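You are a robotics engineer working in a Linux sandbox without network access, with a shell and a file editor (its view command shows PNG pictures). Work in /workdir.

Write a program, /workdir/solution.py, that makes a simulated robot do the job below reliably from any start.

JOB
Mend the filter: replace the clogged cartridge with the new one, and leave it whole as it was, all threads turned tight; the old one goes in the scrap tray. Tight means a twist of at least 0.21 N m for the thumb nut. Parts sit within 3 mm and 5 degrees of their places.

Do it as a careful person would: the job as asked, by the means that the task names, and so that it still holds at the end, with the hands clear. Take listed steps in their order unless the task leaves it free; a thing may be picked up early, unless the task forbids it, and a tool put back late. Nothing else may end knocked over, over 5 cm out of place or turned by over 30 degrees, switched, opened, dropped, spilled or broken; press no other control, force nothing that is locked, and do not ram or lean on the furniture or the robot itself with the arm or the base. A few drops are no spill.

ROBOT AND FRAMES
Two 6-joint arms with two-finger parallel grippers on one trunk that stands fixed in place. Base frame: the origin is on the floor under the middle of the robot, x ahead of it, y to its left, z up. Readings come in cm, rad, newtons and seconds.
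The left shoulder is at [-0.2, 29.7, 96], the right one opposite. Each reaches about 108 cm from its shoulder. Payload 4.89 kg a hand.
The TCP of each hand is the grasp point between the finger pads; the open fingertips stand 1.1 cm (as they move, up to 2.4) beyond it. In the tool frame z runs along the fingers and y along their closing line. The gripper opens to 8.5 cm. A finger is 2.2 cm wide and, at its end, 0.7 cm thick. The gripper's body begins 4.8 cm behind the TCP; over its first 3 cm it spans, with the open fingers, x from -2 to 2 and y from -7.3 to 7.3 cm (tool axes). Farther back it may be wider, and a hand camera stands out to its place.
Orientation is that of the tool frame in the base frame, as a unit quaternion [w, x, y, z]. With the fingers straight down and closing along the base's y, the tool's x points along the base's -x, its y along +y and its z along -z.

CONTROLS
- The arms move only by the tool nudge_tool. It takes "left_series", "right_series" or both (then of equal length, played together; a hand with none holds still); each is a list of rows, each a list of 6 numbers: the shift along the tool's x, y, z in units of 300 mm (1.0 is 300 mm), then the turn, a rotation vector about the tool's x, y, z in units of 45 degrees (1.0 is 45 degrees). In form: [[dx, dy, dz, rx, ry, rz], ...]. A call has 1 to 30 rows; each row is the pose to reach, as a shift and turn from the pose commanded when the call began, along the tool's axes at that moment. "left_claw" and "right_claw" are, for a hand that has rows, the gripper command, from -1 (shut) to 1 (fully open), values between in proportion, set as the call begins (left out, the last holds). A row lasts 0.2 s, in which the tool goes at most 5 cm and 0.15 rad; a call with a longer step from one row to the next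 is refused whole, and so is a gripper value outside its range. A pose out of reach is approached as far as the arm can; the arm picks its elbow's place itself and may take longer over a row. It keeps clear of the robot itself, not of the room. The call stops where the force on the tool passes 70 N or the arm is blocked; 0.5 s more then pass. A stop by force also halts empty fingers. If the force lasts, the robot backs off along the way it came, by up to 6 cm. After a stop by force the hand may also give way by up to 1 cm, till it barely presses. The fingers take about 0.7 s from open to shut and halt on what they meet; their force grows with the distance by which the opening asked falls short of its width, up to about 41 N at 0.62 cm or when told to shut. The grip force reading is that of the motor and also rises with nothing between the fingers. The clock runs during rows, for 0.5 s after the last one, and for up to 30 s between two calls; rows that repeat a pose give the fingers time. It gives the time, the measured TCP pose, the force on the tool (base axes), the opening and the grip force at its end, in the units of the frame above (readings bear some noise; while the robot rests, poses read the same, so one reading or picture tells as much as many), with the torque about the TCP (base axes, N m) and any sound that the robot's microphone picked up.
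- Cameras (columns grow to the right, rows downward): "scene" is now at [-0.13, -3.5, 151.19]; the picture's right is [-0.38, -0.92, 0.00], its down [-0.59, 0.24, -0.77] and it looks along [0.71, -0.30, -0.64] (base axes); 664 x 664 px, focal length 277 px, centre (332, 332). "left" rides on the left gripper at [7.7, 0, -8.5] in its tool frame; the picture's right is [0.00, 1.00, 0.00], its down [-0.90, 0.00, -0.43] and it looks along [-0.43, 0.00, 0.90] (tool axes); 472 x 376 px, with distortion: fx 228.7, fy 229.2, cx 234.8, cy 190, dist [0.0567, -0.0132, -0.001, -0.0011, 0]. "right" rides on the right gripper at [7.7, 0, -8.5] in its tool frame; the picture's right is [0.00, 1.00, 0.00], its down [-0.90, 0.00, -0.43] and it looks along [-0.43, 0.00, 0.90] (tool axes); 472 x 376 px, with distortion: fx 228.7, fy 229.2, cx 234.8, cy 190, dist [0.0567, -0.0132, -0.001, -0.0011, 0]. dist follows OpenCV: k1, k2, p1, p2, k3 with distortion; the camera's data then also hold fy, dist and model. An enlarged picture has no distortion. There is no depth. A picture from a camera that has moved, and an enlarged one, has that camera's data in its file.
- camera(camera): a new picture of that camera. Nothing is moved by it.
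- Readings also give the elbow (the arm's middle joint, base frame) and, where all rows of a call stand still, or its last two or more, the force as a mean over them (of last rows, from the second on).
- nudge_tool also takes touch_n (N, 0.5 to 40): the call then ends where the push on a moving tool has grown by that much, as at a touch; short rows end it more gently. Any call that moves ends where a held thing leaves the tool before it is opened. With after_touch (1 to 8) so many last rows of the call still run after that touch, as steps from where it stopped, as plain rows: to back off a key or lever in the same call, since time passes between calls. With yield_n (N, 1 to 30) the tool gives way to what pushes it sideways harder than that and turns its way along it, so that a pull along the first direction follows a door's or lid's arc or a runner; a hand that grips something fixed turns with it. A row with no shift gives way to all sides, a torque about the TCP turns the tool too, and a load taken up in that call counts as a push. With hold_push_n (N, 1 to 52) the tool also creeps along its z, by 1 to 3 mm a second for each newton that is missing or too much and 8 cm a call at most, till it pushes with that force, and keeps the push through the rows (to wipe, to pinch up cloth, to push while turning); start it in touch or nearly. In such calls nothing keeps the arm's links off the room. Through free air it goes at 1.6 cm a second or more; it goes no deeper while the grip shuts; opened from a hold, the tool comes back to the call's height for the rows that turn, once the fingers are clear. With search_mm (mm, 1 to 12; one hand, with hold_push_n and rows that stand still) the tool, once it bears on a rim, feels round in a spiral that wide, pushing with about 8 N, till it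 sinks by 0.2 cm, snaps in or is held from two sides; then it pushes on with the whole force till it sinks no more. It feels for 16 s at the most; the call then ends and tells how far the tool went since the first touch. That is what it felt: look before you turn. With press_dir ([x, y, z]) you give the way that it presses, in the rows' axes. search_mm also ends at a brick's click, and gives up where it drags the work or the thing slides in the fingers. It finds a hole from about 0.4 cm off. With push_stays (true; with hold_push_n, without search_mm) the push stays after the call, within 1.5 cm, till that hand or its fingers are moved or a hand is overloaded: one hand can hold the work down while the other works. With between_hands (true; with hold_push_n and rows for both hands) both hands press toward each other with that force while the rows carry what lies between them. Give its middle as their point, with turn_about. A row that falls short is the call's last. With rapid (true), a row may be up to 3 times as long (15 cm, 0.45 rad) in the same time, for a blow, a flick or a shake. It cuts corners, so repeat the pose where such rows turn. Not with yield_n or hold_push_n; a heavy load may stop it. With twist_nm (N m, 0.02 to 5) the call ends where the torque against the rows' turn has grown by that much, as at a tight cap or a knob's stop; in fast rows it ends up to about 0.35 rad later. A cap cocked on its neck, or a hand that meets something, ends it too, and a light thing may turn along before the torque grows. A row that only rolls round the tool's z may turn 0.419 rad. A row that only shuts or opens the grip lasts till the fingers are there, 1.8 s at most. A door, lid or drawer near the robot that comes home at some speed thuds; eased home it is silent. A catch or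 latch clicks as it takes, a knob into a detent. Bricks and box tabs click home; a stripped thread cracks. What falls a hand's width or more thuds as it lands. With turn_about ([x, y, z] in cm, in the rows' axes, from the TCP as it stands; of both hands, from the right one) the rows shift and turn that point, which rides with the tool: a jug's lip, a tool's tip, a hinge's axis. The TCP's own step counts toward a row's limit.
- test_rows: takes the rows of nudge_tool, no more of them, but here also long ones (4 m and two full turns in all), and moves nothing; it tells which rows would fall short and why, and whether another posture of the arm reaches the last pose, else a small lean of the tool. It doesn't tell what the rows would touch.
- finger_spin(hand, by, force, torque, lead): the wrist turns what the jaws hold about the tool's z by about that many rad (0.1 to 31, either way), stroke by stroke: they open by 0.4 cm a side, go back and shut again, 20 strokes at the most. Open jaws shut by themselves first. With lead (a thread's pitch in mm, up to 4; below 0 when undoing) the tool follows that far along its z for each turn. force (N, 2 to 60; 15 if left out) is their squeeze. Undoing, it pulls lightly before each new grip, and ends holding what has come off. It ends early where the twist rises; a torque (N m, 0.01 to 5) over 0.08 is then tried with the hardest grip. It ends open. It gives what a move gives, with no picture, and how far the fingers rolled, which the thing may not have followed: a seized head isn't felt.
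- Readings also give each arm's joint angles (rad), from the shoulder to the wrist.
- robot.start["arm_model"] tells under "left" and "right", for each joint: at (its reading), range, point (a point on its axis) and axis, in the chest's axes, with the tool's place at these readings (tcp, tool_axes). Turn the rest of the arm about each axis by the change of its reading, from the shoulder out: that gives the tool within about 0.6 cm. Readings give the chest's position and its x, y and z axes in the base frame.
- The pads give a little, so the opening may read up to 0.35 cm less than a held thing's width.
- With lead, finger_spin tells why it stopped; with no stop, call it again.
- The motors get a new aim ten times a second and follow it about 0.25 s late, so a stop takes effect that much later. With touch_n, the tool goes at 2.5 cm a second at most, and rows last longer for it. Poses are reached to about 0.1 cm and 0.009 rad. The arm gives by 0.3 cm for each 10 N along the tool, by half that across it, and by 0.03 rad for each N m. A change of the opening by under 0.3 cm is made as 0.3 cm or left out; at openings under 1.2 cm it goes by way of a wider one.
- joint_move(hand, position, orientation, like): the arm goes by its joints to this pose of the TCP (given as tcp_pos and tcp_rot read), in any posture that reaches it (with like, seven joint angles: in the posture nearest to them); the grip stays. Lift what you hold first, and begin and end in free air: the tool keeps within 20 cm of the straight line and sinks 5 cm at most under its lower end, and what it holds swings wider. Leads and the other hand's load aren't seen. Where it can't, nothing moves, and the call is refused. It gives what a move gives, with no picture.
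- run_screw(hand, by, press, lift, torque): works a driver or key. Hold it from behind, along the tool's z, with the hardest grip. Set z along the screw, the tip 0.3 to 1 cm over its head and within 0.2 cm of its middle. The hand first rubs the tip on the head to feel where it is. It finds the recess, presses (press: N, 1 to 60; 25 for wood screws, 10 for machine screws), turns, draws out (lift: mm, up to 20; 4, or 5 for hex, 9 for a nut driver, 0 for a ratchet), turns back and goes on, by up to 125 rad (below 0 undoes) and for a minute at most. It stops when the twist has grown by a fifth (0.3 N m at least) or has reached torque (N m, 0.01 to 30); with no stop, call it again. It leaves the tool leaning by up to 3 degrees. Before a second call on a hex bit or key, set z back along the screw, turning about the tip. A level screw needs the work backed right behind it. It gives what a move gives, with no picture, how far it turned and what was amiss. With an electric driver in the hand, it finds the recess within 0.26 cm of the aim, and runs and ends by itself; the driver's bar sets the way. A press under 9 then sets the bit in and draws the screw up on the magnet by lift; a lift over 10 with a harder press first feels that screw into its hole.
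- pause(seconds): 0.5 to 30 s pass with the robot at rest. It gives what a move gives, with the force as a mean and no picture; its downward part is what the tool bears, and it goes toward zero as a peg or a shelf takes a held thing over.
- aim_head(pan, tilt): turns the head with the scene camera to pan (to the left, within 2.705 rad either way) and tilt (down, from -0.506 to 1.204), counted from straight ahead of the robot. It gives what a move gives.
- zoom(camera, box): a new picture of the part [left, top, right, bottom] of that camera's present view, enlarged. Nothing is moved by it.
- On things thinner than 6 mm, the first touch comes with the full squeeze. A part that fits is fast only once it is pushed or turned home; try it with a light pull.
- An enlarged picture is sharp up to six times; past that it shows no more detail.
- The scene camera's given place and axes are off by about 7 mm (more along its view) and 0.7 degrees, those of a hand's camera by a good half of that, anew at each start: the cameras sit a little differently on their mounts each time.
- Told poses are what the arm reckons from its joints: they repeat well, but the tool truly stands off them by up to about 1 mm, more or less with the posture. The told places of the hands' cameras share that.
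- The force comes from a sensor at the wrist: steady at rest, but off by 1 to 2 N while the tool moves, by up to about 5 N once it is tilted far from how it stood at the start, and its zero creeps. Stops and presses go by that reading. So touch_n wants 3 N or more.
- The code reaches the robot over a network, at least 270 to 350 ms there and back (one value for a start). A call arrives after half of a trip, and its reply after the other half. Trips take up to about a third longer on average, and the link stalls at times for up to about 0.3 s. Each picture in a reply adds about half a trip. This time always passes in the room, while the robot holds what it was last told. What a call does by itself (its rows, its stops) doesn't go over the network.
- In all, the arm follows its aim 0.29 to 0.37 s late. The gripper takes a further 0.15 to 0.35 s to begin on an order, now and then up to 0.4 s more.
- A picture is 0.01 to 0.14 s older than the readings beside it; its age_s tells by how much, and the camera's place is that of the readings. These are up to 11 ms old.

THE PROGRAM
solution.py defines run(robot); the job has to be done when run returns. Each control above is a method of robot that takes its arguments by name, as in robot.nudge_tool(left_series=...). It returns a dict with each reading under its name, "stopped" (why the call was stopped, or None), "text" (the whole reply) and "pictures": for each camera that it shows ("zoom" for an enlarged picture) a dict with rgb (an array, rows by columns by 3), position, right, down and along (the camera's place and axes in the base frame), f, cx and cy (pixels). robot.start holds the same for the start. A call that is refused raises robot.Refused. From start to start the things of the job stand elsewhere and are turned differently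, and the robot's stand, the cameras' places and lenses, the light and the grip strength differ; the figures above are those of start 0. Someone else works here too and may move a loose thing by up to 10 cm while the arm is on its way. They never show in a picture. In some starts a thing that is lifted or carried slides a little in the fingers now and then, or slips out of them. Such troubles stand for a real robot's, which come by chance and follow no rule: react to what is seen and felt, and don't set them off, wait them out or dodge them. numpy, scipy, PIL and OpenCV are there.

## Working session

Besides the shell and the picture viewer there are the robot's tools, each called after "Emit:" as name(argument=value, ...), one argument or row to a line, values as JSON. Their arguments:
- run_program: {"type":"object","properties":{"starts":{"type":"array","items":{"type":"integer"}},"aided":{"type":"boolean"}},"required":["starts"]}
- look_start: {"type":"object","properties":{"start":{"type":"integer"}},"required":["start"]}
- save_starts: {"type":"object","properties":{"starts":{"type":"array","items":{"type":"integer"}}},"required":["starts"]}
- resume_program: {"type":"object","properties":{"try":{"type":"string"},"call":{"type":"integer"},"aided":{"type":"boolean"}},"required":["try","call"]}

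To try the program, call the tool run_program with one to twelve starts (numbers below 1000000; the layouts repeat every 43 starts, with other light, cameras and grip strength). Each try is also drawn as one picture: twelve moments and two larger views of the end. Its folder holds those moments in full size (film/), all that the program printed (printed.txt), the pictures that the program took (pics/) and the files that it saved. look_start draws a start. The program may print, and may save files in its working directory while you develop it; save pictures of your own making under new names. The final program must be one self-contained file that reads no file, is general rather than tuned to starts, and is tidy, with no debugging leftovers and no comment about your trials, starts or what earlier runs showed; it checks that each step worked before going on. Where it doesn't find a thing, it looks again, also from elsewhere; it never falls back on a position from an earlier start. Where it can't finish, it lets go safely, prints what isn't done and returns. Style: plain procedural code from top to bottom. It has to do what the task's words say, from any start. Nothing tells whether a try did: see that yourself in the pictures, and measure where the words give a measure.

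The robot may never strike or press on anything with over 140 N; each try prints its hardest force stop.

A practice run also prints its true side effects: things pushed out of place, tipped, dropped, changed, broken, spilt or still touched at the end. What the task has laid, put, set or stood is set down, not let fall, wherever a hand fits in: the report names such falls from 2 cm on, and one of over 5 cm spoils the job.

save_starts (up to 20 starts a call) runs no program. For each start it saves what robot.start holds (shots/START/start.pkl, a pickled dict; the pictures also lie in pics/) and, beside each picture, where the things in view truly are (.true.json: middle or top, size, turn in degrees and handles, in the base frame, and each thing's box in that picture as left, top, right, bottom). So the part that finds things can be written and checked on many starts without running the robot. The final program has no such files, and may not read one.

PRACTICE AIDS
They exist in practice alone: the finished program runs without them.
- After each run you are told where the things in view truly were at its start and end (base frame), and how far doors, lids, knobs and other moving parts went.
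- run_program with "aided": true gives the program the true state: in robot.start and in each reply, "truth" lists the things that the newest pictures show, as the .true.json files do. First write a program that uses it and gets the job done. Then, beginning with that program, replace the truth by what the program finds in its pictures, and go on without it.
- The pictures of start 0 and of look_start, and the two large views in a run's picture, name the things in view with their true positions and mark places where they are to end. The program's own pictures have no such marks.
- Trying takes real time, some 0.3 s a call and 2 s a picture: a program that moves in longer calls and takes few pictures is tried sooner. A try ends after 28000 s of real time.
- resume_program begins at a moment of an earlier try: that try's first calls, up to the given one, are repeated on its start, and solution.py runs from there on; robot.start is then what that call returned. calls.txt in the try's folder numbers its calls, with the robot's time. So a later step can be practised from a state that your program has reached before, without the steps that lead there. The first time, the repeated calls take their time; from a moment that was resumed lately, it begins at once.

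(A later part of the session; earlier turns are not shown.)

Emit:
run_program(
  starts=[100,101,102,103,104,105,106,107,108,109,110,111],
  aided=true,
)

```text
start 100: the program ran to its end; ended at 713 s after 324 calls; force stops 0; side effects: none; picture: runs/027_start100/film.png
truly, at the start (base frame, cm): filter base middle [81.9, -20.9, 81.7], turned -66.0 degrees; new cartridge middle [74.9, -55.6, 76.3], turned -49.0 degrees; seal ring middle [81.9, -20.9, 85.3], turned -66.0 degrees; filter bowl middle [81.9, -20.9, 83.0], turned -66.0 degrees; thumb nut middle [81.9, -20.9, 89.0], turned -66.0 degrees; clogged cartridge middle [81.9, -20.9, 81.3], turned -66.0 degrees; scrap tray top [83.3, 9.1, 74.4], turned -85.0 degrees; cartridge board middle [85.7, -47.4, 75.0], turned -101.0 degrees; scrap tray middle [83.3, 9.1, 75.7], turned -85.0 degrees
truly, at the end (base frame, cm): filter base middle [81.9, -20.8, 81.7], turned -66.0 degrees; new cartridge middle [82.0, -20.8, 81.3], turned -90.0 degrees; seal ring middle [81.9, -20.8, 85.3], turned -31.0 degrees; filter bowl middle [81.9, -20.8, 83.0], turned -69.0 degrees; thumb nut middle [81.9, -20.8, 89.0], turned 179.0 degrees; clogged cartridge middle [83.6, 9.1, 77.7], turned -36.0 degrees; scrap tray top [83.3, 9.1, 74.4], turned -85.0 degrees; cartridge board middle [85.7, -47.4, 75.0], turned -101.0 degrees
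Trouble: the new cartridge is no longer where it was; trying again.
Trouble: the seal ring is no longer where it was; trying again.
The thumb nut is tight at 0.28 N m.
The filter is mended.

start 101: the program ran to its end; ended at 679 s after 295 calls; force stops 0; side effects: none; picture: runs/027_start101/film.png
truly, at the start (base frame, cm): filter base middle [72.6, -14.8, 81.7], turned -52.0 degrees; new cartridge middle [66.9, -59.4, 76.3], turned -7.0 degrees; seal ring middle [72.6, -14.8, 85.3], turned -52.0 degrees; filter bowl middle [72.6, -14.8, 83.0], turned -52.0 degrees; thumb nut middle [72.6, -14.8, 89.0], turned -52.0 degrees; clogged cartridge middle [72.6, -14.8, 81.3], turned -52.0 degrees; scrap tray top [74.8, 15.2, 74.4], turned -101.0 degrees; cartridge board middle [71.2, -49.7, 75.0], turned -103.0 degrees; scrap tray middle [74.8, 15.2, 75.7], turned -101.0 degrees
truly, at the end (base frame, cm): filter base middle [72.6, -14.8, 81.7], turned -52.0 degrees; new cartridge middle [72.6, -14.8, 81.3], turned -165.0 degrees; filter bowl middle [72.5, -14.8, 83.0], turned -68.0 degrees; thumb nut middle [72.6, -14.8, 89.0], turned -163.0 degrees; clogged cartridge middle [75.0, 15.1, 77.7], turned -37.0 degrees; scrap tray top [74.8, 15.2, 74.4], turned -101.0 degrees; cartridge board middle [71.2, -49.7, 75.0], turned -103.0 degrees; spares carton middle [97.8, -17.8, 118.5], turned -94.0 degrees
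The thumb nut is tight at 0.29 N m.
The filter is mended.

start 102: the program ran to its end; ended at 653 s after 296 calls; force stops 0; side effects: none; picture: runs/027_start102/film.png
truly, at the start (base frame, cm): filter base middle [82.4, -18.1, 81.7], turned -85.0 degrees; new cartridge middle [84.4, -36.4, 76.3], turned -180.0 degrees; filter bowl middle [82.4, -18.1, 83.0], turned -85.0 degrees; thumb nut middle [82.4, -18.1, 89.0], turned -85.0 degrees; clogged cartridge middle [82.4, -18.1, 81.3], turned -85.0 degrees; scrap tray top [85.0, 11.9, 74.4], turned -82.0 degrees; cartridge board middle [83.4, -47.7, 75.0], turned -101.0 degrees
truly, at the end (base frame, cm): filter base middle [82.4, -18.1, 81.7], turned -85.0 degrees; new cartridge middle [82.5, -18.0, 81.3], turned -135.0 degrees; filter bowl middle [82.5, -18.0, 83.0], turned -100.0 degrees; thumb nut middle [82.4, -18.1, 89.0], turned 164.0 degrees; clogged cartridge middle [85.2, 11.8, 77.7], turned -70.0 degrees; scrap tray top [85.0, 11.9, 74.4], turned -82.0 degrees; cartridge board middle [83.4, -47.7, 75.0], turned -101.0 degrees; spares carton middle [107.8, -17.8, 118.5], turned -94.0 degrees
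The thumb nut is tight at 0.44 N m.
The filter is mended.

start 103: the program ran to its end; ended at 672 s after 303 calls; force stops 0; side effects: none; picture: runs/027_start103/film.png
truly, at the start (base frame, cm): filter base middle [83.6, -19.9, 81.7], turned -115.0 degrees; new cartridge middle [84.2, -56.0, 77.8], turned 106.0 degrees; seal ring middle [83.6, -19.9, 85.3], turned -115.0 degrees; filter bowl middle [83.6, -19.9, 83.0], turned -115.0 degrees; thumb nut middle [83.6, -19.9, 89.0], turned -115.0 degrees; clogged cartridge middle [83.6, -19.9, 81.3], turned -115.0 degrees; scrap tray top [82.2, 9.0, 74.4], turned -99.0 degrees
truly, at the end (base frame, cm): filter base middle [83.6, -19.9, 81.7], turned -115.0 degrees; new cartridge middle [83.6, -19.9, 81.3], turned 174.0 degrees; seal ring middle [83.5, -19.9, 85.3], turned -115.0 degrees; filter bowl middle [83.5, -19.9, 83.0], turned -114.0 degrees; thumb nut middle [83.6, -19.9, 89.0], turned 142.0 degrees; clogged cartridge middle [81.5, 8.3, 77.7], turned -10.0 degrees; scrap tray top [82.2, 9.0, 74.4], turned -99.0 degrees; cartridge board middle [84.1, -48.0, 75.0], turned -103.0 degrees; spares carton middle [107.8, -22.8, 118.5], turned -94.0 degrees
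Trouble: the new cartridge is no longer where it was; trying again.
The thumb nut is tight at 0.29 N m.
The filter is mended.

start 104: the program ran to its end; ended at 649 s after 289 calls; force stops 0; side effects: none; picture: runs/027_start104/film.png
truly, at the start (base frame, cm): filter base middle [82.8, -9.5, 81.7], turned -124.0 degrees; new cartridge middle [86.7, -46.4, 78.5], turned 33.0 degrees; filter bowl middle [82.8, -9.5, 83.0], turned -124.0 degrees; thumb nut middle [82.8, -9.5, 89.0], turned -124.0 degrees; clogged cartridge middle [82.8, -9.5, 81.3], turned -124.0 degrees; scrap tray top [82.1, 9.7, 74.4], turned -99.0 degrees
truly, at the end (base frame, cm): filter base middle [82.8, -9.5, 81.7], turned -124.0 degrees; new cartridge middle [82.8, -9.5, 81.3], turned 48.0 degrees; filter bowl middle [82.8, -9.6, 83.0], turned -139.0 degrees; thumb nut middle [82.8, -9.5, 89.0], turned 123.0 degrees; clogged cartridge middle [82.4, 9.6, 77.7], turned -109.0 degrees; scrap tray top [82.1, 9.7, 74.4], turned -99.0 degrees; spares carton middle [107.8, -17.8, 118.5], turned -94.0 degrees; cartridge board middle [82.0, -43.6, 75.0], turned -91.0 degrees
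The thumb nut is tight at 0.33 N m.
The filter is mended.

start 105: the program ran to its end; ended at 740 s after 337 calls; force stops 0; side effects: none; picture: runs/027_start105/film.png
truly, at the start (base frame, cm): filter base middle [84.4, -28.5, 81.7], turned -83.0 degrees; new cartridge middle [75.8, -55.3, 76.3], turned -115.0 degrees; seal ring middle [84.4, -28.5, 85.3], turned -83.0 degrees; filter bowl middle [84.4, -28.5, 83.0], turned -83.0 degrees; thumb nut middle [84.4, -28.5, 89.0], turned -83.0 degrees; clogged cartridge middle [84.4, -28.5, 81.3], turned -83.0 degrees; scrap tray top [82.0, -3.3, 74.4], turned -99.0 degrees
truly, at the end (base frame, cm): filter base middle [84.3, -28.5, 81.7], turned -83.0 degrees; new cartridge middle [84.4, -28.5, 81.3], turned -30.0 degrees; filter bowl middle [84.3, -28.5, 83.0], turned -78.0 degrees; thumb nut middle [84.3, -28.5, 89.0], turned 174.0 degrees; clogged cartridge middle [82.2, -3.4, 77.7], turned -67.0 degrees; scrap tray top [82.0, -3.3, 74.4], turned -99.0 degrees; cartridge board middle [86.3, -56.3, 75.0], turned -108.0 degrees; spares carton middle [107.8, -27.8, 118.5], turned -94.0 degrees
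Trouble: the bowl slipped out of the fingers; trying again.
Trouble: the seal ring slipped out of the fingers; trying again.
The thumb nut is tight at 0.30 N m.
The filter is mended.

start 106: the program ran to its end; ended at 681 s after 295 calls; force stops 0; side effects: none; picture: runs/027_start106/film.png
truly, at the start (base frame, cm): filter base middle [82.1, -28.9, 81.7], turned -88.0 degrees; new cartridge middle [84.0, -57.5, 78.5], turned 103.0 degrees; filter bowl middle [82.1, -28.9, 83.0], turned -88.0 degrees; thumb nut middle [82.1, -28.9, 89.0], turned -88.0 degrees; clogged cartridge middle [82.1, -28.9, 81.3], turned -88.0 degrees; scrap tray top [82.8, 6.1, 74.4], turned -113.0 degrees
truly, at the end (base frame, cm): filter base middle [82.0, -28.9, 81.7], turned -88.0 degrees; new cartridge middle [82.0, -28.9, 81.3], turned 118.0 degrees; filter bowl middle [82.0, -28.9, 83.0], turned -89.0 degrees; thumb nut middle [82.0, -28.9, 89.0], turned 157.0 degrees; clogged cartridge middle [82.9, 6.1, 77.7], turned -57.0 degrees; scrap tray top [82.8, 6.1, 74.4], turned -113.0 degrees; cartridge board middle [88.9, -58.5, 75.0], turned -91.0 degrees
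The thumb nut is tight at 0.29 N m.
The filter is mended.

start 107: the program ran to its end; ended at 771 s after 366 calls; force stops 0; side effects: none; picture: runs/027_start107/film.png
truly, at the start (base frame, cm): filter base middle [76.8, -20.8, 81.7], turned -62.0 degrees; new cartridge middle [81.6, -52.2, 78.5], turned 41.0 degrees; filter bowl middle [76.8, -20.8, 83.0], turned -62.0 degrees; thumb nut middle [76.8, -20.8, 89.0], turned -62.0 degrees; clogged cartridge middle [76.8, -20.8, 81.3], turned -62.0 degrees; scrap tray top [74.9, 0.4, 74.4], turned -82.0 degrees; cartridge board middle [79.2, -56.3, 75.0], turned -107.0 degrees
truly, at the end (base frame, cm): filter base middle [76.8, -20.9, 81.7], turned -62.0 degrees; new cartridge middle [76.8, -20.8, 81.3], turned 55.0 degrees; filter bowl middle [76.8, -20.8, 83.0], turned 41.0 degrees; thumb nut middle [76.8, -20.9, 89.0], turned -153.0 degrees; clogged cartridge middle [75.1, 0.4, 77.7], turned -46.0 degrees; scrap tray top [74.9, 0.4, 74.4], turned -82.0 degrees; spares carton middle [102.8, -22.8, 118.5], turned -94.0 degrees; cartridge board middle [79.2, -56.3, 75.0], turned -107.0 degrees
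Trouble: the bowl slipped out of the fingers; trying again.
Trouble: the bowl slipped out of the fingers; trying again.
The thumb nut is tight at 0.30 N m.
The filter is mended.

start 108: the program ran to its end; ended at 682 s after 312 calls; force stops 0; side effects: none; picture: runs/027_start108/film.png
truly, at the start (base frame, cm): filter base middle [77.6, -22.8, 81.7], turned -147.0 degrees; new cartridge middle [73.8, -40.7, 77.8], turned 49.0 degrees; seal ring middle [77.6, -22.8, 85.3], turned -147.0 degrees; filter bowl middle [77.6, -22.8, 83.0], turned -147.0 degrees; thumb nut middle [77.6, -22.8, 89.0], turned -147.0 degrees; clogged cartridge middle [77.6, -22.8, 81.3], turned -147.0 degrees; scrap tray top [76.9, 11.2, 74.4], turned -60.0 degrees; scrap tray middle [76.9, 11.2, 75.7], turned -60.0 degrees
truly, at the end (base frame, cm): filter base middle [77.6, -22.8, 81.7], turned -147.0 degrees; new cartridge middle [77.6, -22.8, 81.3], turned 48.0 degrees; seal ring middle [77.6, -22.8, 85.3], turned -119.0 degrees; filter bowl middle [77.6, -22.8, 83.0], turned -146.0 degrees; thumb nut middle [77.6, -22.8, 89.0], turned 111.0 degrees; clogged cartridge middle [77.1, 11.1, 77.7], turned -117.0 degrees; scrap tray top [76.9, 11.2, 74.4], turned -60.0 degrees; cartridge board middle [78.8, -49.2, 75.0], turned -105.0 degrees
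Trouble: the pictures of the filter disagree; trying again.
Trouble: the seal ring slipped out of the fingers; trying again.
Trouble: the bowl is no longer where it was; trying again.
The thumb nut is tight at 0.31 N m.
The filter is mended.

start 109: the program ran to its end; ended at 966 s after 433 calls; force stops 0; side effects: none; picture: runs/027_start109/film.png
truly, at the start (base frame, cm): filter base middle [82.4, -11.9, 81.7], turned -118.0 degrees; new cartridge middle [77.6, -36.4, 76.3], turned 175.0 degrees; filter bowl middle [82.4, -11.9, 83.0], turned -118.0 degrees; thumb nut middle [82.4, -11.9, 89.0], turned -118.0 degrees; clogged cartridge middle [82.4, -11.9, 81.3], turned -118.0 degrees; scrap tray top [79.0, 16.4, 74.4], turned -84.0 degrees; scrap tray middle [79.0, 16.4, 75.7], turned -84.0 degrees
truly, at the end (base frame, cm): filter base middle [82.4, -11.9, 81.7], turned -117.0 degrees; new cartridge middle [82.4, -11.9, 81.3], turned -105.0 degrees; filter bowl middle [82.4, -11.9, 83.0], turned -133.0 degrees; thumb nut middle [82.4, -11.9, 89.0], turned 75.0 degrees; clogged cartridge middle [79.3, 16.4, 77.7], turned -105.0 degrees; scrap tray top [79.0, 16.4, 74.4], turned -84.0 degrees; spares carton middle [107.8, -17.8, 118.5], turned -94.0 degrees; cartridge board middle [79.4, -47.9, 75.0], turned -90.0 degrees; coolant filter leaflet middle [102.0, -24.1, 87.3], turned -89.0 degrees
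Trouble: the new cartridge slipped out of the fingers; trying again.
Trouble: the seal ring is no longer where it was; trying again.
Trouble: the thumb nut slipped out of the fingers; trying again.
Trouble: the thumb nut slipped out of the fingers; trying again.
Trouble: the thumb nut slipped out of the fingers; trying again.
The thumb nut is tight at 0.28 N m.
The filter is mended.

start 110: the program ran to its end; ended at 661 s after 297 calls; force stops 0; side effects: none; picture: runs/027_start110/film.png
truly, at the start (base frame, cm): filter base middle [82.7, -26.9, 81.7], turned -40.0 degrees; new cartridge middle [93.6, -55.9, 76.4], turned 82.0 degrees; filter bowl middle [82.7, -26.9, 83.0], turned -40.0 degrees; thumb nut middle [82.7, -26.9, 89.0], turned -40.0 degrees; clogged cartridge middle [82.7, -26.9, 81.3], turned -40.0 degrees; scrap tray top [83.8, 2.3, 74.4], turned -56.0 degrees
truly, at the end (base frame, cm): filter base middle [82.7, -26.9, 81.7], turned -40.0 degrees; new cartridge middle [82.7, -26.9, 81.3], turned -15.0 degrees; filter bowl middle [82.7, -26.9, 83.0], turned -40.0 degrees; thumb nut middle [82.7, -26.9, 89.0], turned -145.0 degrees; clogged cartridge middle [84.0, 2.4, 77.7], turned -25.0 degrees; scrap tray top [83.8, 2.3, 74.4], turned -56.0 degrees; cartridge board middle [82.3, -59.6, 75.0], turned -104.0 degrees; spares carton middle [107.8, -27.8, 118.5], turned -94.0 degrees
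The thumb nut is tight at 0.27 N m.
The filter is mended.

start 111: the program ran to its end; ended at 698 s after 314 calls; force stops 0; side effects: none; picture: runs/027_start111/film.png
truly, at the start (base frame, cm): filter base middle [88.2, -34.3, 81.7], turned -39.0 degrees; new cartridge middle [83.8, -57.5, 77.8], turned 141.0 degrees; seal ring middle [88.2, -34.3, 85.3], turned -39.0 degrees; filter bowl middle [88.2, -34.3, 83.0], turned -39.0 degrees; thumb nut middle [88.2, -34.3, 89.0], turned -39.0 degrees; clogged cartridge middle [88.2, -34.3, 81.3], turned -39.0 degrees; scrap tray top [89.1, 10.9, 74.4], turned -63.0 degrees
truly, at the end (base frame, cm): filter base middle [88.2, -34.3, 81.7], turned -39.0 degrees; new cartridge middle [88.2, -34.3, 81.3], turned 171.0 degrees; seal ring middle [88.1, -34.3, 85.3], turned -40.0 degrees; filter bowl middle [88.2, -34.3, 83.0], turned -83.0 degrees; thumb nut middle [88.2, -34.3, 89.0], turned -137.0 degrees; clogged cartridge middle [89.4, 11.1, 77.7], turned -9.0 degrees; scrap tray top [89.1, 10.9, 74.4], turned -63.0 degrees; cartridge board middle [90.7, -50.8, 75.0], turned -101.0 degrees
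Trouble: the bowl is no longer where it was; trying again.
The thumb nut is tight at 0.27 N m.
The filter is mended.
```

```bash
cd /workdir && ls && wc -l src/*.py dev.py && cat build.sh && cat tr.sh
```

```text
__pycache__
build.sh
cal.pkl
dev.py
dp.py
dv.py
ed.py
lib0.py
lib1.py
mont.py
off.py
pics
prof.py
runs
shots
solution.py
src
src_v1
src_v2
start0
summ.py
t1.py
t2.py
t3.py
t4.py
t5.py
t6.py
t7.py
t8.py
t9.py
tile.py
tr.sh
v
vs.py
  148 src/a_head.py
  172 src/c_edges.py
   26 src/d_cal.py
  264 src/e_colour.py
  304 src/f_room.py
  151 src/g_move.py
  197 src/h_find.py
  365 src/i_task.py
   96 dev.py
 1723 total
cd /workdir; cat src/*.py > solution.py; if [ "$1" = dev ]; then cat dev.py >> solution.py; fi; python -m py_compile solution.py && wc -l solution.py
# tr.sh run start [before] [after] : log lines round each trouble
grep -n -B${3:-6} -A${4:-3} -E "PRINT (Trouble|Giving|The hand)" runs/$1_start$2/log.txt | cut -c1-${5:-230} | sed -E 's/\{grip=\{name=[a-z ]+ /{/; s/ +/ /g'
```

```bash
cd /workdir && cat src/a_head.py src/c_edges.py src/d_cal.py
```

```text
"""Replaces the clogged cartridge of the coolant filter. Lengths are in cm, angles in rad."""
from types import SimpleNamespace as Record

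import cv2
import numpy as np
from scipy.optimize import least_squares
from scipy.spatial.transform import Rotation

UP = np.array([0.0, 0.0, 1.0])
DOWN = np.diag([-1.0, 1.0, -1.0])

# Every part is round. Its pose is the middle of its top face and its axis. Solids are (radius, lower z,
# upper z) and rims are (radius, z), with z counted from the top face. seat is the height of that face over
# the bench when the part is in the filter. A hold is (depth under the top face, width there); the first
# is the one for a hand that comes straight down on the part. A hollow (radius, upper z) is open below.
CARTRIDGE = dict(height=6.6, seat=10.6, two_sided=True, holds=[(depth, 4.8) for depth in (0.8, 1.5, 3.3, 5.1, 5.8)],
                 solids=[(2.25, -6.6, 0), (2.4, -0.48, -0.06), (2.4, -6.54, -6.12)],
                 rims=[(2.35, 0), (2.4, -0.06), (2.4, -0.48), (1.11, 0),
                       (2.35, -6.6), (2.4, -6.54), (2.4, -6.12), (1.11, -6.6)])
PARTS = {
    'thumb nut': Record(colour='brass', height=1.8, seat=15.9, two_sided=False,
                        holds=[(depth, 3.2) for depth in (0.6, 0.1, 1.1, 1.6)],
                        solids=[(1.53, -1.2, 0), (1.6, -1.2, -0.07), (0.85, -1.8, -1.2)],
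                        rims=[(1.54, 0), (1.6, -0.07), (0.52, 0), (1.6, -1.2), (0.85, -1.8), (0.5, -1.8)]),
    'bowl': Record(colour='blue', height=10.1, seat=14.1, two_sided=False,
                   holds=[(0.4, 3.2), (-0.1, 3.2), (3.0, 6.4), (5.8, 6.4), (8.5, 6.4)],
                   solids=[(1.53, -1.5, 0), (1.6, -1.5, -0.07), (3.13, -2.0, -1.45), (3.2, -10.1, -1.52)],
                   rims=[(1.53, 0), (1.6, -0.07), (0.53, 0), (3.14, -1.45), (3.2, -1.52), (3.2, -1.9), (3.2, -8.5),
                         (3.2, -10.1), (2.97, -10.1), (2.97, -8.5), (2.97, -1.9), (0.53, -1.9)], hollow=(2.98, -1.89)),
    'seal ring': Record(colour='red', height=1.4, seat=12.0, two_sided=True,
                        holds=[(depth, 3.8) for depth in (0.25, -0.2, 0.7, 1.15, 1.6)],
                        solids=[(1.83, -1.4, 0), (1.9, -1.33, -0.07)],
                        rims=[(1.83, 0), (1.9, -0.07), (0.53, 0), (1.9, -1.33), (1.83, -1.4), (0.53, -1.4)]),
    'old cartridge': Record(colour='dark', **CARTRIDGE),
    'new cartridge': Record(colour='white', **CARTRIDGE),
}
# The bare base, with z counted from the bench.
BASE = Record(solids=[(4.08, 0, 4.0), (0.4, 4.0, 15.15)], rims=[(4.08, 4.8), (3.39, 4.8), (0.27, 15.3)])
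FITTINGS = Record(solids=[(1.15, -6.8, 6.8)], height=2.4)
ROD_TOP = 15.3
LEAD = 0.125
THREAD_LENGTH = 0.7
PLATE_SIZE = np.array([13.0, 10.0, 1.1])
BENCH_DEPTH, BENCH_LENGTH = 40, 126
TRAY_SIZE = np.array([13.0, 11.0, 3.5])
BOARD_SIZE = np.array([10.0, 10.0, 1.2])
LEAFLET_SIZE = np.array([19.3, 42.0, 26.5])
TRIES = 10

S = Record()


class Trouble(Exception):
    """A step could not be done."""


# ---------------------------------------------------------------- geometry

def unit(v):
    return v / np.linalg.norm(v)


def turn(vector):
    return Rotation.from_rotvec(vector).as_matrix()


def angle_between(a, b):
    return np.arctan2(np.linalg.norm(np.cross(a, b)), a @ b)


def swing(a, b):
    """The shortest rotation that takes the direction a to the direction b."""
    normal = np.cross(a, b)
    if np.linalg.norm(normal) < 1e-9:
        return np.eye(3) if a @ b > 0 else turn(np.pi * unit(np.cross(a, [0.6, 0.8, 0.1])))
    return turn(unit(normal) * angle_between(a, b))


def heading(angle):
    return np.array([np.cos(angle), np.sin(angle), 0.0])


def flat_distance(a, b):
    return np.linalg.norm((a - b)[..., :2], axis=-1)


def circle(radius, z, count):
    angles = np.arange(count) * 2 * np.pi / count
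    return np.stack([radius * np.cos(angles), radius * np.sin(angles), np.full(count, z)], 1)


def outline(shape):
    """Points whose convex hull is the shape."""
    return np.vstack([circle(r, z, 24) for r, low, high in shape.solids for z in (low, high)])


def placed(points, top, axis):
    return points @ swing(UP, axis).T + top


def box_corners(size, x, y, yaw):
    corners = np.array([[i, j, k] for i in (-0.5, 0.5) for j in (-0.5, 0.5) for k in (0, 1)]) * size
    return corners @ turn(yaw * UP).T + [x, y, S.bench]


def seat_height(name):
    return PARTS[name].seat + (S.nut_rise if name == 'thumb nut' else 0)


def filter_shape(stack):
    """The base with these parts on it, as one shape with z counted from the bench."""
    solids, rims = list(BASE.solids), list(BASE.rims)
    for name in stack:
        part, seat = PARTS[name], seat_height(name)
        solids += [(r, low + seat, high + seat) for r, low, high in part.solids]
        rims += [(r, z + seat) for r, z in part.rims]
    return Record(solids=solids, rims=rims)


def pose_of(name):
    return (S.foot + seat_height(name) * UP, UP) if name in S.stack else S.poses[name]


def middle_of(name, top, axis):
    return top - axis * PARTS[name].height / 2


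def round_things(skip):
    """The round things on the bench but for one part, each as its solids and its pose."""
    stack = [name for name in S.stack if name != skip]
    return [([(4.1, 0, 4.8)] + filter_shape(stack).solids[1:], S.foot, UP),
            (FITTINGS.solids, S.foot + FITTINGS.height * UP, heading(S.base_yaw)),
            *((PARTS[name].solids, *pose) for name, pose in S.poses.items() if name != skip)]


def lowest_point(name, top, axis):
    return placed(outline(PARTS[name]), top, axis)[:, 2].min()


def right_way_up(name, top, axis):
    """The same pose, told from the upper end if the part's two ends are alike."""
    part = PARTS[name]
    return (top - part.height * axis, -axis) if part.two_sided and axis[2] < 0 else (top, axis)


DIRECTIONS = circle(1, 0, 24)[:, :2]


# ---------------------------------------------------------------- pictures

def make_view(picture):
    """A picture with its camera, and its colours as the logarithms of red/green, blue/green and green."""
    light = np.log(cv2.GaussianBlur(picture['rgb'].astype(np.float32), (0, 0), 0.8) + 8)
    tones = np.dstack([light[..., 0] - light[..., 1], light[..., 2] - light[..., 1], light[..., 1]])
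    view = Record(tones=tones, f=picture['f'], middle=np.array([picture['cx'], picture['cy']]) - 0.5,
                  told_eye=np.array(picture['position'], float),
                  told_axes=np.array([picture['right'], picture['down'], picture['along']], float),
                  blind=np.zeros(tones.shape[:2], np.uint8), things=[])
    correct_view(view, S.mount)
    return view


def correct_view(view, mount):
    view.eye = view.told_eye + mount[:3] @ view.told_axes
    view.axes = turn(mount[3:]) @ view.told_axes


def project(view, points):
    seen = (points - view.eye) @ view.axes.T
    return view.f * seen[..., :2] / np.maximum(seen[..., 2:], 0.5) + view.middle


def back_project(view, pixels, z):
    rays = np.concatenate([(pixels - view.middle) / view.f, np.ones(pixels.shape[:-1] + (1,))], -1) @ view.axes
    return view.eye + rays * ((z - view.eye[2]) / np.minimum(rays[..., 2:], -0.05))


def sample(image, pixels, outside=0.0):
    flat = pixels.reshape(-1, pixels.shape[-2], 2).astype(np.float32)
    values = cv2.remap(image, flat, None, cv2.INTER_LINEAR, borderValue=[outside] * 4)
    return values.reshape(pixels.shape[:-1] + image.shape[2:])


def paint(mask, view, points):
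    """Fills the picture of the convex hull of the points."""
    pixels = np.clip(project(view, points), -5000, 5000).round().astype(np.int32)
    cv2.fillConvexPoly(mask, cv2.convexHull(pixels), 1)


def is_clear(view, pixels):
    return sample(view.blind, pixels, 1) == 0


# ---------------------------------------------------------------- fitting round things to edges

def is_hidden(points, eye, things):
    """Which of the points have one of these round things between them and the eye."""
    hidden = np.zeros(len(points), bool)
    for solids, top, axis in things:
        frame = swing(UP, axis)
        local, rays = (points - top) @ frame, (eye - points) @ frame + 1e-9
        nearest = -np.sum(local[:, :2] * rays[:, :2], 1) / np.sum(rays[:, :2] ** 2, 1)
        for radius, low, high in solids:
            ends = (np.array([[low + 0.01], [high - 0.01]]) - local[:, 2]) / rays[:, 2]
            enter, leave = np.maximum(ends.min(0), 0), ends.max(0)
            closest = local[:, :2] + np.clip(nearest, enter, leave)[:, None] * rays[:, :2]
            hidden |= (enter < leave) & (np.linalg.norm(closest, axis=1) < radius - 0.01)
    return hidden


def visible_rims(view, shape, top, axis):
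    """Points on the rims that this view shows, with their tangents, in the base frame."""
    local, frame = np.vstack([circle(r, z, int(20 + 16 * r)) for r, z in shape.rims]), swing(UP, axis)
    points, tangents = local @ frame.T + top, np.cross(UP, local) @ frame.T
    shown = ~is_hidden(points, view.eye, [(shape.solids, top, axis)])
    eye = (view.eye - top) @ frame
    if hasattr(shape, 'hollow') and eye[2] < -shape.height:
        at_mouth = local + (eye - local) * (-shape.height - local[:, 2:]) / (eye[2] - local[:, 2:])
        radii = np.maximum(flat_distance(local, 0), flat_distance(at_mouth, 0))
        shown |= (radii < shape.hollow[0]) & (local[:, 2] < shape.hollow[1])
    shown &= is_clear(view, project(view, points)) & ~is_hidden(points, view.eye, view.things)
    return points[shown], tangents[shown] / np.linalg.norm(tangents[shown], axis=1, keepdims=True)


def image_normals(view, points, tangents):
    pixels = project(view, points)
    along = project(view, points + 0.01 * tangents) - pixels
    along /= np.linalg.norm(along, axis=-1, keepdims=True) + 1e-9
    return pixels, along[..., ::-1] * [-1, 1]


def edge_strength(change):
    """How surely a change of tones from one pixel to the next is an edge, from 0 to 1."""
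    power = np.sum(change ** 2, -1)
    return power / (power + 0.03 ** 2)


def nearest_edges(view, pixels, normals, reach):
    """The offset along each normal to the best edge within about that many pixels, and its strength."""
    span = int(2.5 * reach) + 3
    offsets = np.arange(-span, span + 1.0)
    lines = pixels[:, None] + offsets[:, None] * normals[:, None]
    sideways = (normals[:, ::-1] * [1, -1])[:, None]
    profile = np.mean([sample(view.tones, lines + k * sideways) for k in (-3, -1.5, 0, 1.5, 3)], 0)
    change = (profile[:, 2:] - profile[:, :-2]) / 2
    size = np.linalg.norm(change, axis=2)
    before, here, after = size[:, :-2], size[:, 1:-1], size[:, 2:]
    peaks = (here >= before) & (here > after) & is_clear(view, lines[:, 2:-2])
    places = offsets[2:-2] + 0.5 * (after - before) / np.maximum(2 * here - before - after, 1e-9)
    strength = edge_strength(change[:, 1:-1]) * peaks
    best = np.argmax(strength * np.exp(-0.5 * np.minimum((places / reach) ** 2, 50)), 1)
    rows = np.arange(len(pixels))
    return np.where(peaks[rows, best], places[rows, best], 0), strength[rows, best]


def fit_rims(views, shape, top, axis, slack, reach=0.15, frame=np.eye(3)):
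    """Moves the shape until its rims lie on edges of the pictures.

    slack tells how far the first guess may be off: three shifts and three turns, in the frame's axes.
    Returns the pose and the share of the visible rims that then lies on an edge.
    """
    moved, share = np.zeros(6), 0.0
    both = np.kron(np.eye(2), frame)
    stiffness = both @ np.diag(1 / np.asarray(slack, float) ** 2) @ both.T
    for width in np.geomspace(reach, 0.025, 9):
        normal, pull, matches = stiffness.copy(), -stiffness @ moved, []
        for view in views:
            points, tangents = visible_rims(view, shape, top, axis)
            if len(points) < 12:
                continue
            pixels, normals = image_normals(view, points, tangents)
            scale = view.f / np.median((points - view.eye) @ view.axes[2])
            pixel_reach = max(width * scale, 0.8)
            offsets, strength = nearest_edges(view, pixels, normals, pixel_reach)
            slopes = np.stack([np.sum((project(view, points + 0.01 * e) - pixels) * normals, 1) / 0.01
                               for e in np.eye(3)], 1)
            slopes = np.hstack([slopes, np.cross(points - top, slopes)])
            trust = strength * np.exp(-0.5 * (offsets / (1.5 * pixel_reach)) ** 2)
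            weights = trust / (0.1 * scale) ** 2
            normal += slopes.T @ (slopes * weights[:, None])
            pull += slopes.T @ (weights * offsets)
            matches.append(trust)
        if not matches:
            return top, axis, 0.0
        step = np.linalg.solve(normal, pull)
        moved += step
        top, axis = top + step[:3], turn(step[3:]) @ axis
        share = np.concatenate(matches).mean()
    return top, axis, share


def share_needed():
    """The share of a loose part's rims that has to lie on edges. It falls as a step is tried again."""
    return 0.48 - 0.015 * S.tries


def best_shift(views, shape, top, axis, shifts):
    """Of these shifts of the shape, the one that lays its rims on the most edges."""
    totals = np.zeros(len(shifts))
    for view in views:
        points, tangents = visible_rims(view, shape, top, axis)
        if len(points) < 12:
            continue
        points, tangents = points[::2], tangents[::2]
        normals = image_normals(view, points, tangents)[1]
        blur = max(1.0, 0.06 * view.f / np.linalg.norm(points.mean(0) - view.eye))
        smooth = cv2.GaussianBlur(view.tones, (0, 0), blur)
        pixels = project(view, points + shifts[:, None])
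        change = (sample(smooth, pixels + normals) - sample(smooth, pixels - normals)) * blur / 4
        totals += np.sum(edge_strength(change) * is_clear(view, pixels + 2 * normals)
                         * is_clear(view, pixels - 2 * normals), 1)
    return shifts[np.argmax(totals)]


def grid(first, second, reach, step):
    """Shifts along two directions."""
    values = np.arange(-reach, reach + step / 2, step)
    return (values[:, None, None] * first + values[:, None] * second).reshape(-1, 3)


def fit_mount(views, shape, foot):
    """Finds how the camera sits on its mount, and where the filter stands, from views all round it."""
    marks = [foot + best_shift([v], shape, foot, UP, grid(*np.eye(3)[:2], 1.6, 0.08)) for v in views]
    mount, lift = S.mount, 15 * UP
    for reach in (0.2, 0.08):
        fits = [fit_rims([v], shape, mark, UP, [1, 1, 1, 0.004, 0.004, 0.004], reach) for v, mark in zip(views, marks)]
        if min(share for _, _, share in fits) < 0.45:
            return None
        sights = [v.axes @ (top + 15 * axis - v.eye) for v, (top, axis, _) in zip(views, fits)]

        def misfit(x):
            errors = [x[:3] / 0.5, x[3:6] / 0.008]
            for view, sight in zip(views, sights):
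                correct_view(view, x[:6])
                gap = view.axes @ (np.append(x[6:], foot[2]) + lift - view.eye) - sight
                errors.append((gap - 0.6 * unit(sight) * (gap @ unit(sight))) / 0.03)
            return np.concatenate(errors)

        result = least_squares(misfit, np.append(mount, foot[:2]))
        if np.abs(misfit(result.x)[6:]).max() > 5:
            return None
        mount, foot = result.x[:6], np.append(result.x[6:], foot[2])
        marks = [foot] * len(views)
    return mount, foot
```

```bash
cd /workdir && cat src/e_colour.py
```

```text
# ---------------------------------------------------------------- finding things by their colour

def leaflet_corners():
    x, y, yaw = S.leaflet
    depth, width, height = LEAFLET_SIZE
    corners = np.array([[u, v, z] for u, z in ((0, 0), (depth / 2, height), (depth, 0)) for v in (-width / 2, width / 2)])
    return corners @ turn(yaw * UP).T + [x, y, S.bench]


def fixtures(*names):
    """Convex point sets that cover these things, as far as they have been found."""
    sets = []
    if 'leaflet' in names and S.leaflet is not None:
        corners = leaflet_corners()
        sets.append(np.vstack([corners + shift for shift in 0.3 * np.vstack([np.eye(3), -np.eye(3)])]))
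    if 'tray' in names and S.tray is not None:
        sets.append(box_corners(TRAY_SIZE + [1, 1, 0.3], *S.tray))
    if 'board' in names and S.board is not None:
        sets.append(box_corners(BOARD_SIZE + [0.5, 0.5, 0], *S.board))
    if 'base' in names and S.foot is not None:
        sets.append(np.vstack([circle(7.5, 0, 16), circle(7, 3.5, 16), circle(4.2, 5, 16)]) + S.foot)
    if 'fittings' in names and S.foot is not None:
        sets.append(placed(outline(FITTINGS), S.foot + FITTINGS.height * UP, heading(S.base_yaw)))
    if 'stack' in names and S.foot is not None:
        sets.append(outline(Record(solids=filter_shape(S.stack).solids[1:])) * [1.1, 1.1, 1] + S.foot)
    return sets


def covered(view, sets):
    mask = view.blind.copy()
    for points in sets:
        paint(mask, view, points)
    return mask


def off_bench(view):
    """The pixels that look past the bench top."""
    rows, columns = np.indices(view.blind.shape)
    x, y, _ = np.moveaxis(back_project(view, np.dstack([columns, rows]), S.bench), 2, 0)
    on_top = (x > S.front + 0.4) & (x < S.front + BENCH_DEPTH - 1) & (y > S.end + 1) & (y < S.end + BENCH_LENGTH - 3)
    return (~on_top).astype(np.uint8)


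def colour_mask(view, colour):
    """The pixels of a colour, judged against the bench in the same picture."""
    plain = view.blind == 0
    if S.leaflet is not None:
        bare = (covered(view, fixtures('leaflet', 'tray', 'board', 'base', 'stack')) | off_bench(view)) == 0
        plain = bare if bare.mean() > 0.03 else plain
    red, blue, light = np.moveaxis(view.tones - np.median(view.tones[plain][::7], 0), 2, 0)
    warmth = red - blue
    if colour == 'brass':
        mask = (warmth > 0.55) & (blue < -0.3) & (red < 0.6)
    elif colour == 'red':
        mask = red > 0.7
    elif colour == 'blue':
        mask = (warmth < -0.3) & (blue > 0.18)
    elif colour == 'green':
        mask = (blue < -0.1) & (red < 0.02) & (red + blue < -0.17)
    elif colour == 'white':
        mask = (warmth + 0.2 * np.maximum(light, 0) > 0.13) & (warmth < 0.5) & (red > 0.04) & (light > -0.8)
    else:
        mask = (light < -0.45) & (warmth > 0.05) & (warmth < 0.55) & (red > 0.02) | (light < -1.2) & (np.abs(warmth) < 0.3)
    return mask & (view.blind == 0)


def blobs(view, mask, z):
    """The patches of a mask, the largest first, each with its pixels, its place at height z and its area."""
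    scale = view.f / (view.eye[2] - S.bench - z)
    kernel = cv2.getStructuringElement(cv2.MORPH_ELLIPSE, (int(0.12 * scale) * 2 + 3,) * 2)
    mask = cv2.morphologyEx(cv2.morphologyEx(mask.astype(np.uint8), cv2.MORPH_CLOSE, kernel), cv2.MORPH_OPEN, kernel)
    found = []
    for contour in cv2.findContours(mask, cv2.RETR_EXTERNAL, cv2.CHAIN_APPROX_NONE)[0]:
        pixels = contour[:, 0].astype(float)
        spots = back_project(view, pixels, S.bench + z)
        found.append(Record(pixels=pixels, place=(spots.min(0) + spots.max(0)) / 2,
                            area=cv2.contourArea(spots[:, :2].astype(np.float32))))
    return sorted(found, key=lambda blob: -blob.area)


def silhouette(view, pixels, cover):
    """How far a patch reaches in each direction, and in which of them its border is its own."""
    reaches = pixels @ DIRECTIONS.T
    ends = pixels[reaches.argmax(0)]
    own = sample(cv2.dilate(cover, np.ones((5, 5), np.uint8)), ends + 3 * DIRECTIONS, 1) == 0
    return Record(view=view, reach=reaches.max(0) + 0.5, own=own, beyond=ends + 3 * DIRECTIONS)


def silhouette_misfit(silhouettes, points):
    errors = []
    for seen in silhouettes:
        scale = seen.view.f / ((points.mean(0) - seen.view.eye) @ seen.view.axes[2])
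        gap = ((project(seen.view, points) @ DIRECTIONS.T).max(0) - seen.reach) / scale
        errors.append(np.where(seen.own, gap, np.minimum(gap, 0)))
    return np.concatenate(errors)


def fit_box(views, colour, size):
    """The x, y and yaw of the box of that colour and size on the bench, or None."""
    silhouettes, places = [], []
    for view in views:
        cover = covered(view, fixtures('leaflet', 'base', 'stack')) | off_bench(view)
        found = blobs(view, colour_mask(view, colour) & (cover == 0), size[2] / 2)
        if found and found[0].area > 0.35 * size[0] * size[1]:
            silhouettes.append(silhouette(view, found[0].pixels, cover))
            places.append(found[0].place[:2])
    if not places:
        return None
    fits = [least_squares(lambda x: silhouette_misfit(silhouettes, box_corners(size, *x)), [*np.mean(places, 0), yaw],
                          loss='cauchy', f_scale=0.4) for yaw in np.arange(0, np.pi, 0.5)]
    best = min(fits, key=lambda fit: fit.cost)
    return best.x if np.median(np.abs(best.fun)) < 0.6 else None


def part_patches(view, name):
    """Patches that may be this part, and the mask of what was left out."""
    part = PARTS[name]
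    alike = {'brass': ['tray', 'fittings'], 'white': ['tray', 'stack'], 'dark': ['stack']}.get(part.colour, [])
    cover = covered(view, fixtures('leaflet', *alike)) | off_bench(view)
    return blobs(view, colour_mask(view, part.colour) & (cover == 0), min(part.height, 5) / 2), cover


def crossing(views, pixels):
    """The point nearest to the rays through these pixels."""
    rays = [unit(back_project(view, pixel, S.bench) - view.eye) for view, pixel in zip(views, pixels)]
    across = [np.eye(3) - np.outer(ray, ray) for ray in rays]
    return np.linalg.solve(sum(across), sum(matrix @ view.eye for matrix, view in zip(across, views)))


def part_silhouettes(views, name):
    """The part's silhouettes in the views that show it, and roughly where its middle is."""
    silhouettes, middles = [], []
    for view in views:
        found, cover = part_patches(view, name)
        if found and found[0].area > 2:
            pixels = np.vstack([blob.pixels for blob in (found if name == 'bowl' else found[:1]) if blob.area > 0.6])
            silhouettes.append(silhouette(view, pixels, cover))
            middles.append((pixels.min(0) + pixels.max(0)) / 2)
    if len(silhouettes) < 2:
        return [], None
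    middle = crossing([seen.view for seen in silhouettes], middles)
    for seen in silhouettes:
        seen.own &= ~is_hidden(back_project(seen.view, seen.beyond, middle[2]), seen.view.eye, seen.view.things)
    return silhouettes, middle


def fit_silhouettes(silhouettes, part, middle, axis):
    """The cost, top and axis of the pose near this one that matches the silhouettes best."""
    points, frame = outline(part) + part.height / 2 * UP, swing(UP, axis)

    def misfit(x):
        body = points @ (frame @ turn([x[3], x[4], 0])).T + x[:3]
        lowest = body[:, 2].min() - S.bench
        return np.append(silhouette_misfit(silhouettes, body), 0.05 * lowest + 2 * min(lowest, 0))

    fit = least_squares(misfit, np.append(middle, [0, 0]), loss='soft_l1', f_scale=0.08,
                        x_scale=[1, 1, 1, 0.3, 0.3], max_nfev=25)
    axis = frame @ turn([*fit.x[3:], 0]) @ UP
    return fit.cost, fit.x[:3] + axis * part.height / 2, axis


def refine_part(views, name, top, axis, reach):
    """The pose near this one that lays the rims on edges, with its share and how much speaks for it."""
    part = PARTS[name]
    top, axis, share = fit_rims(views, part, top, axis, [0.4] * 3 + [0.2] * 3, reach)
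    rise = lowest_point(name, top, axis) - S.bench
    share *= -0.3 < rise < ROD_TOP + 1
    count = sum(len(visible_rims(view, part, top, axis)[0]) for view in views)
    return Record(top=top - min(rise, 0) * UP, axis=axis, share=share, evidence=(share - 0.25) * count)


def fit_part(views, name):
    """The pose of the part in these close views, however it stands or lies, or None."""
    part, (silhouettes, middle) = PARTS[name], part_silhouettes(views, name)
    if not silhouettes:
        return None
    starts = [UP, *circle(1, 0, 8)[:4], *circle(0.5 ** 0.5, 0.5 ** 0.5, 8)]
    starts += [] if part.two_sided else [-axis for axis in starts]
    guesses = sorted((fit_silhouettes(silhouettes, part, middle, axis) for axis in starts), key=lambda guess: guess[0])
    tried, fits = [], []
    for cost, top, axis in guesses:
        top, axis = right_way_up(name, top, axis)
        if cost < 4 * guesses[0][0] + 0.3 and len(tried) < 10 and all(axis @ other < 0.995 for other in tried):
            tried.append(axis)
            fits += [refine_part(views, name, top, axis, reach) for reach in (0.15, 0.35)]
    fits.sort(key=lambda fit: -fit.evidence)
    for fit in fits[:4] if fits[0].share < 0.62 else ():
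        for pivot in (fit.top, fit.top - part.height * fit.axis):
            for tip in Rotation.from_rotvec(circle(0.15, 0, 4) @ swing(UP, fit.axis).T).as_matrix():
                fits.append(refine_part(views, name, pivot + tip @ (fit.top - pivot), tip @ fit.axis, 0.3))
    best = max(fits, key=lambda fit: fit.evidence)
    return right_way_up(name, best.top, best.axis) if best.share > share_needed() else None


def find_filter_foot(views):
    """Where a brass nut stands on a blue bowl in two views at once, or None."""
    feet = np.array([80, -25, S.bench]) + grid(*np.eye(3)[:2], 36, 0.45)
    scores = []
    for view in views:
        brass, blue = (sample(colour_mask(view, colour).astype(np.float32), project(view, feet[:, None] + ring)).mean(1)
                       for colour, ring in (('brass', circle(1.1, 15.9, 8)), ('blue', circle(2.7, 12.6, 12))))
        scores.append(brass * blue)
    second = np.sort(scores, 0)[-2]
    best = feet[np.argmax(second + np.sum(scores, 0))]
    return best if second.max() > 0.2 else None


def bench_lines(views, origin, yaw, offsets, spans, gap):
    """The change of tones across lines on the bench, at these offsets in the yaw's direction and along each."""
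    points = origin + offsets[:, None, None] * heading(yaw) + spans[:, None] * heading(yaw + np.pi / 2)
    total, count = 0, 0
    for view in views:
        near, far = project(view, points - gap * heading(yaw)), project(view, points + gap * heading(yaw))
        cover = covered(view, fixtures('base', 'stack'))
        seen = ((sample(cover, near, 1) == 0) & (sample(cover, far, 1) == 0))[..., None]
        total, count = total + (sample(view.tones, far) - sample(view.tones, near)) * seen, count + seen
    return total / np.maximum(count, 1)


def find_edge(views, direction, offsets, spans):
    """How far from the filter the first long line lies in that direction, or None."""
    changes = [bench_lines(views, S.foot, direction + yaw, offsets, spans, 0.35) for yaw in np.arange(-6, 7) / 100]
    size = np.median(np.linalg.norm(changes, axis=3), 2).max(0)
    lines = offsets[size > max(4 * np.percentile(size, 30), 0.08)]
    return lines[0] + 0.4 if len(lines) else None


def find_leaflet(views):
    """The middle of the leaflet's foot line and its yaw: the first long step from bench to paper."""
    offsets, spans, yaws = np.arange(4, 26, 0.1), np.arange(-45, 45, 0.25), np.arange(-12, 13) / 100
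    window, scores = int(LEAFLET_SIZE[1] / 0.25), []
    for yaw in yaws:
        red, blue, light = np.moveaxis(bench_lines(views, S.foot, yaw, offsets, spans, 0.3), 2, 0)
        step = np.clip(light / 0.2, -1, 1) / 2 + np.clip((red - blue) / 0.1, -1, 1) / 2
        scores.append(cv2.blur(step, (window, 1), borderType=cv2.BORDER_CONSTANT))
    scores = np.array(scores)
    if scores.max() < 0.4:
        return None
    first = np.argmax(scores.max((0, 2)) > 0.75 * scores.max())
    scores[:, first + 7:] = 0
    i, j, k = np.unravel_index(np.argmax(scores), scores.shape)
    middle = S.foot + offsets[j] * heading(yaws[i]) + spans[k] * heading(yaws[i] + np.pi / 2)
    return np.array([middle[0], middle[1], yaws[i]])


def find_bench(views):
    """Notes the bench's front edge, its right end and the leaflet. Tells whether all were found."""
    front = find_edge(views, np.pi, np.arange(4, 26, 0.1), np.arange(-40, 40.0))
    end = find_edge(views, -np.pi / 2, np.arange(48, 85, 0.1), np.arange(-8, 24, 0.5))
    leaflet = find_leaflet(views)
    if front is None or end is None or leaflet is None:
        return False
    S.front, S.end, S.leaflet = S.foot[0] - front, S.foot[1] - end, leaflet
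    return True


def find_base_yaw(views):
    """The direction of the line through the base's two brass fittings."""
    ring = S.foot + circle(5.5, 2.5, 120)
    masks = [colour_mask(view, 'brass') & (covered(view, fixtures('stack', 'leaflet')) == 0) for view in views]
    brass = sum(sample(mask.astype(np.float32), project(view, ring)) for view, mask in zip(views, masks))
    return np.angle(np.sum(brass * np.exp(2j * np.arange(120) * np.pi / 60))) / 2
```

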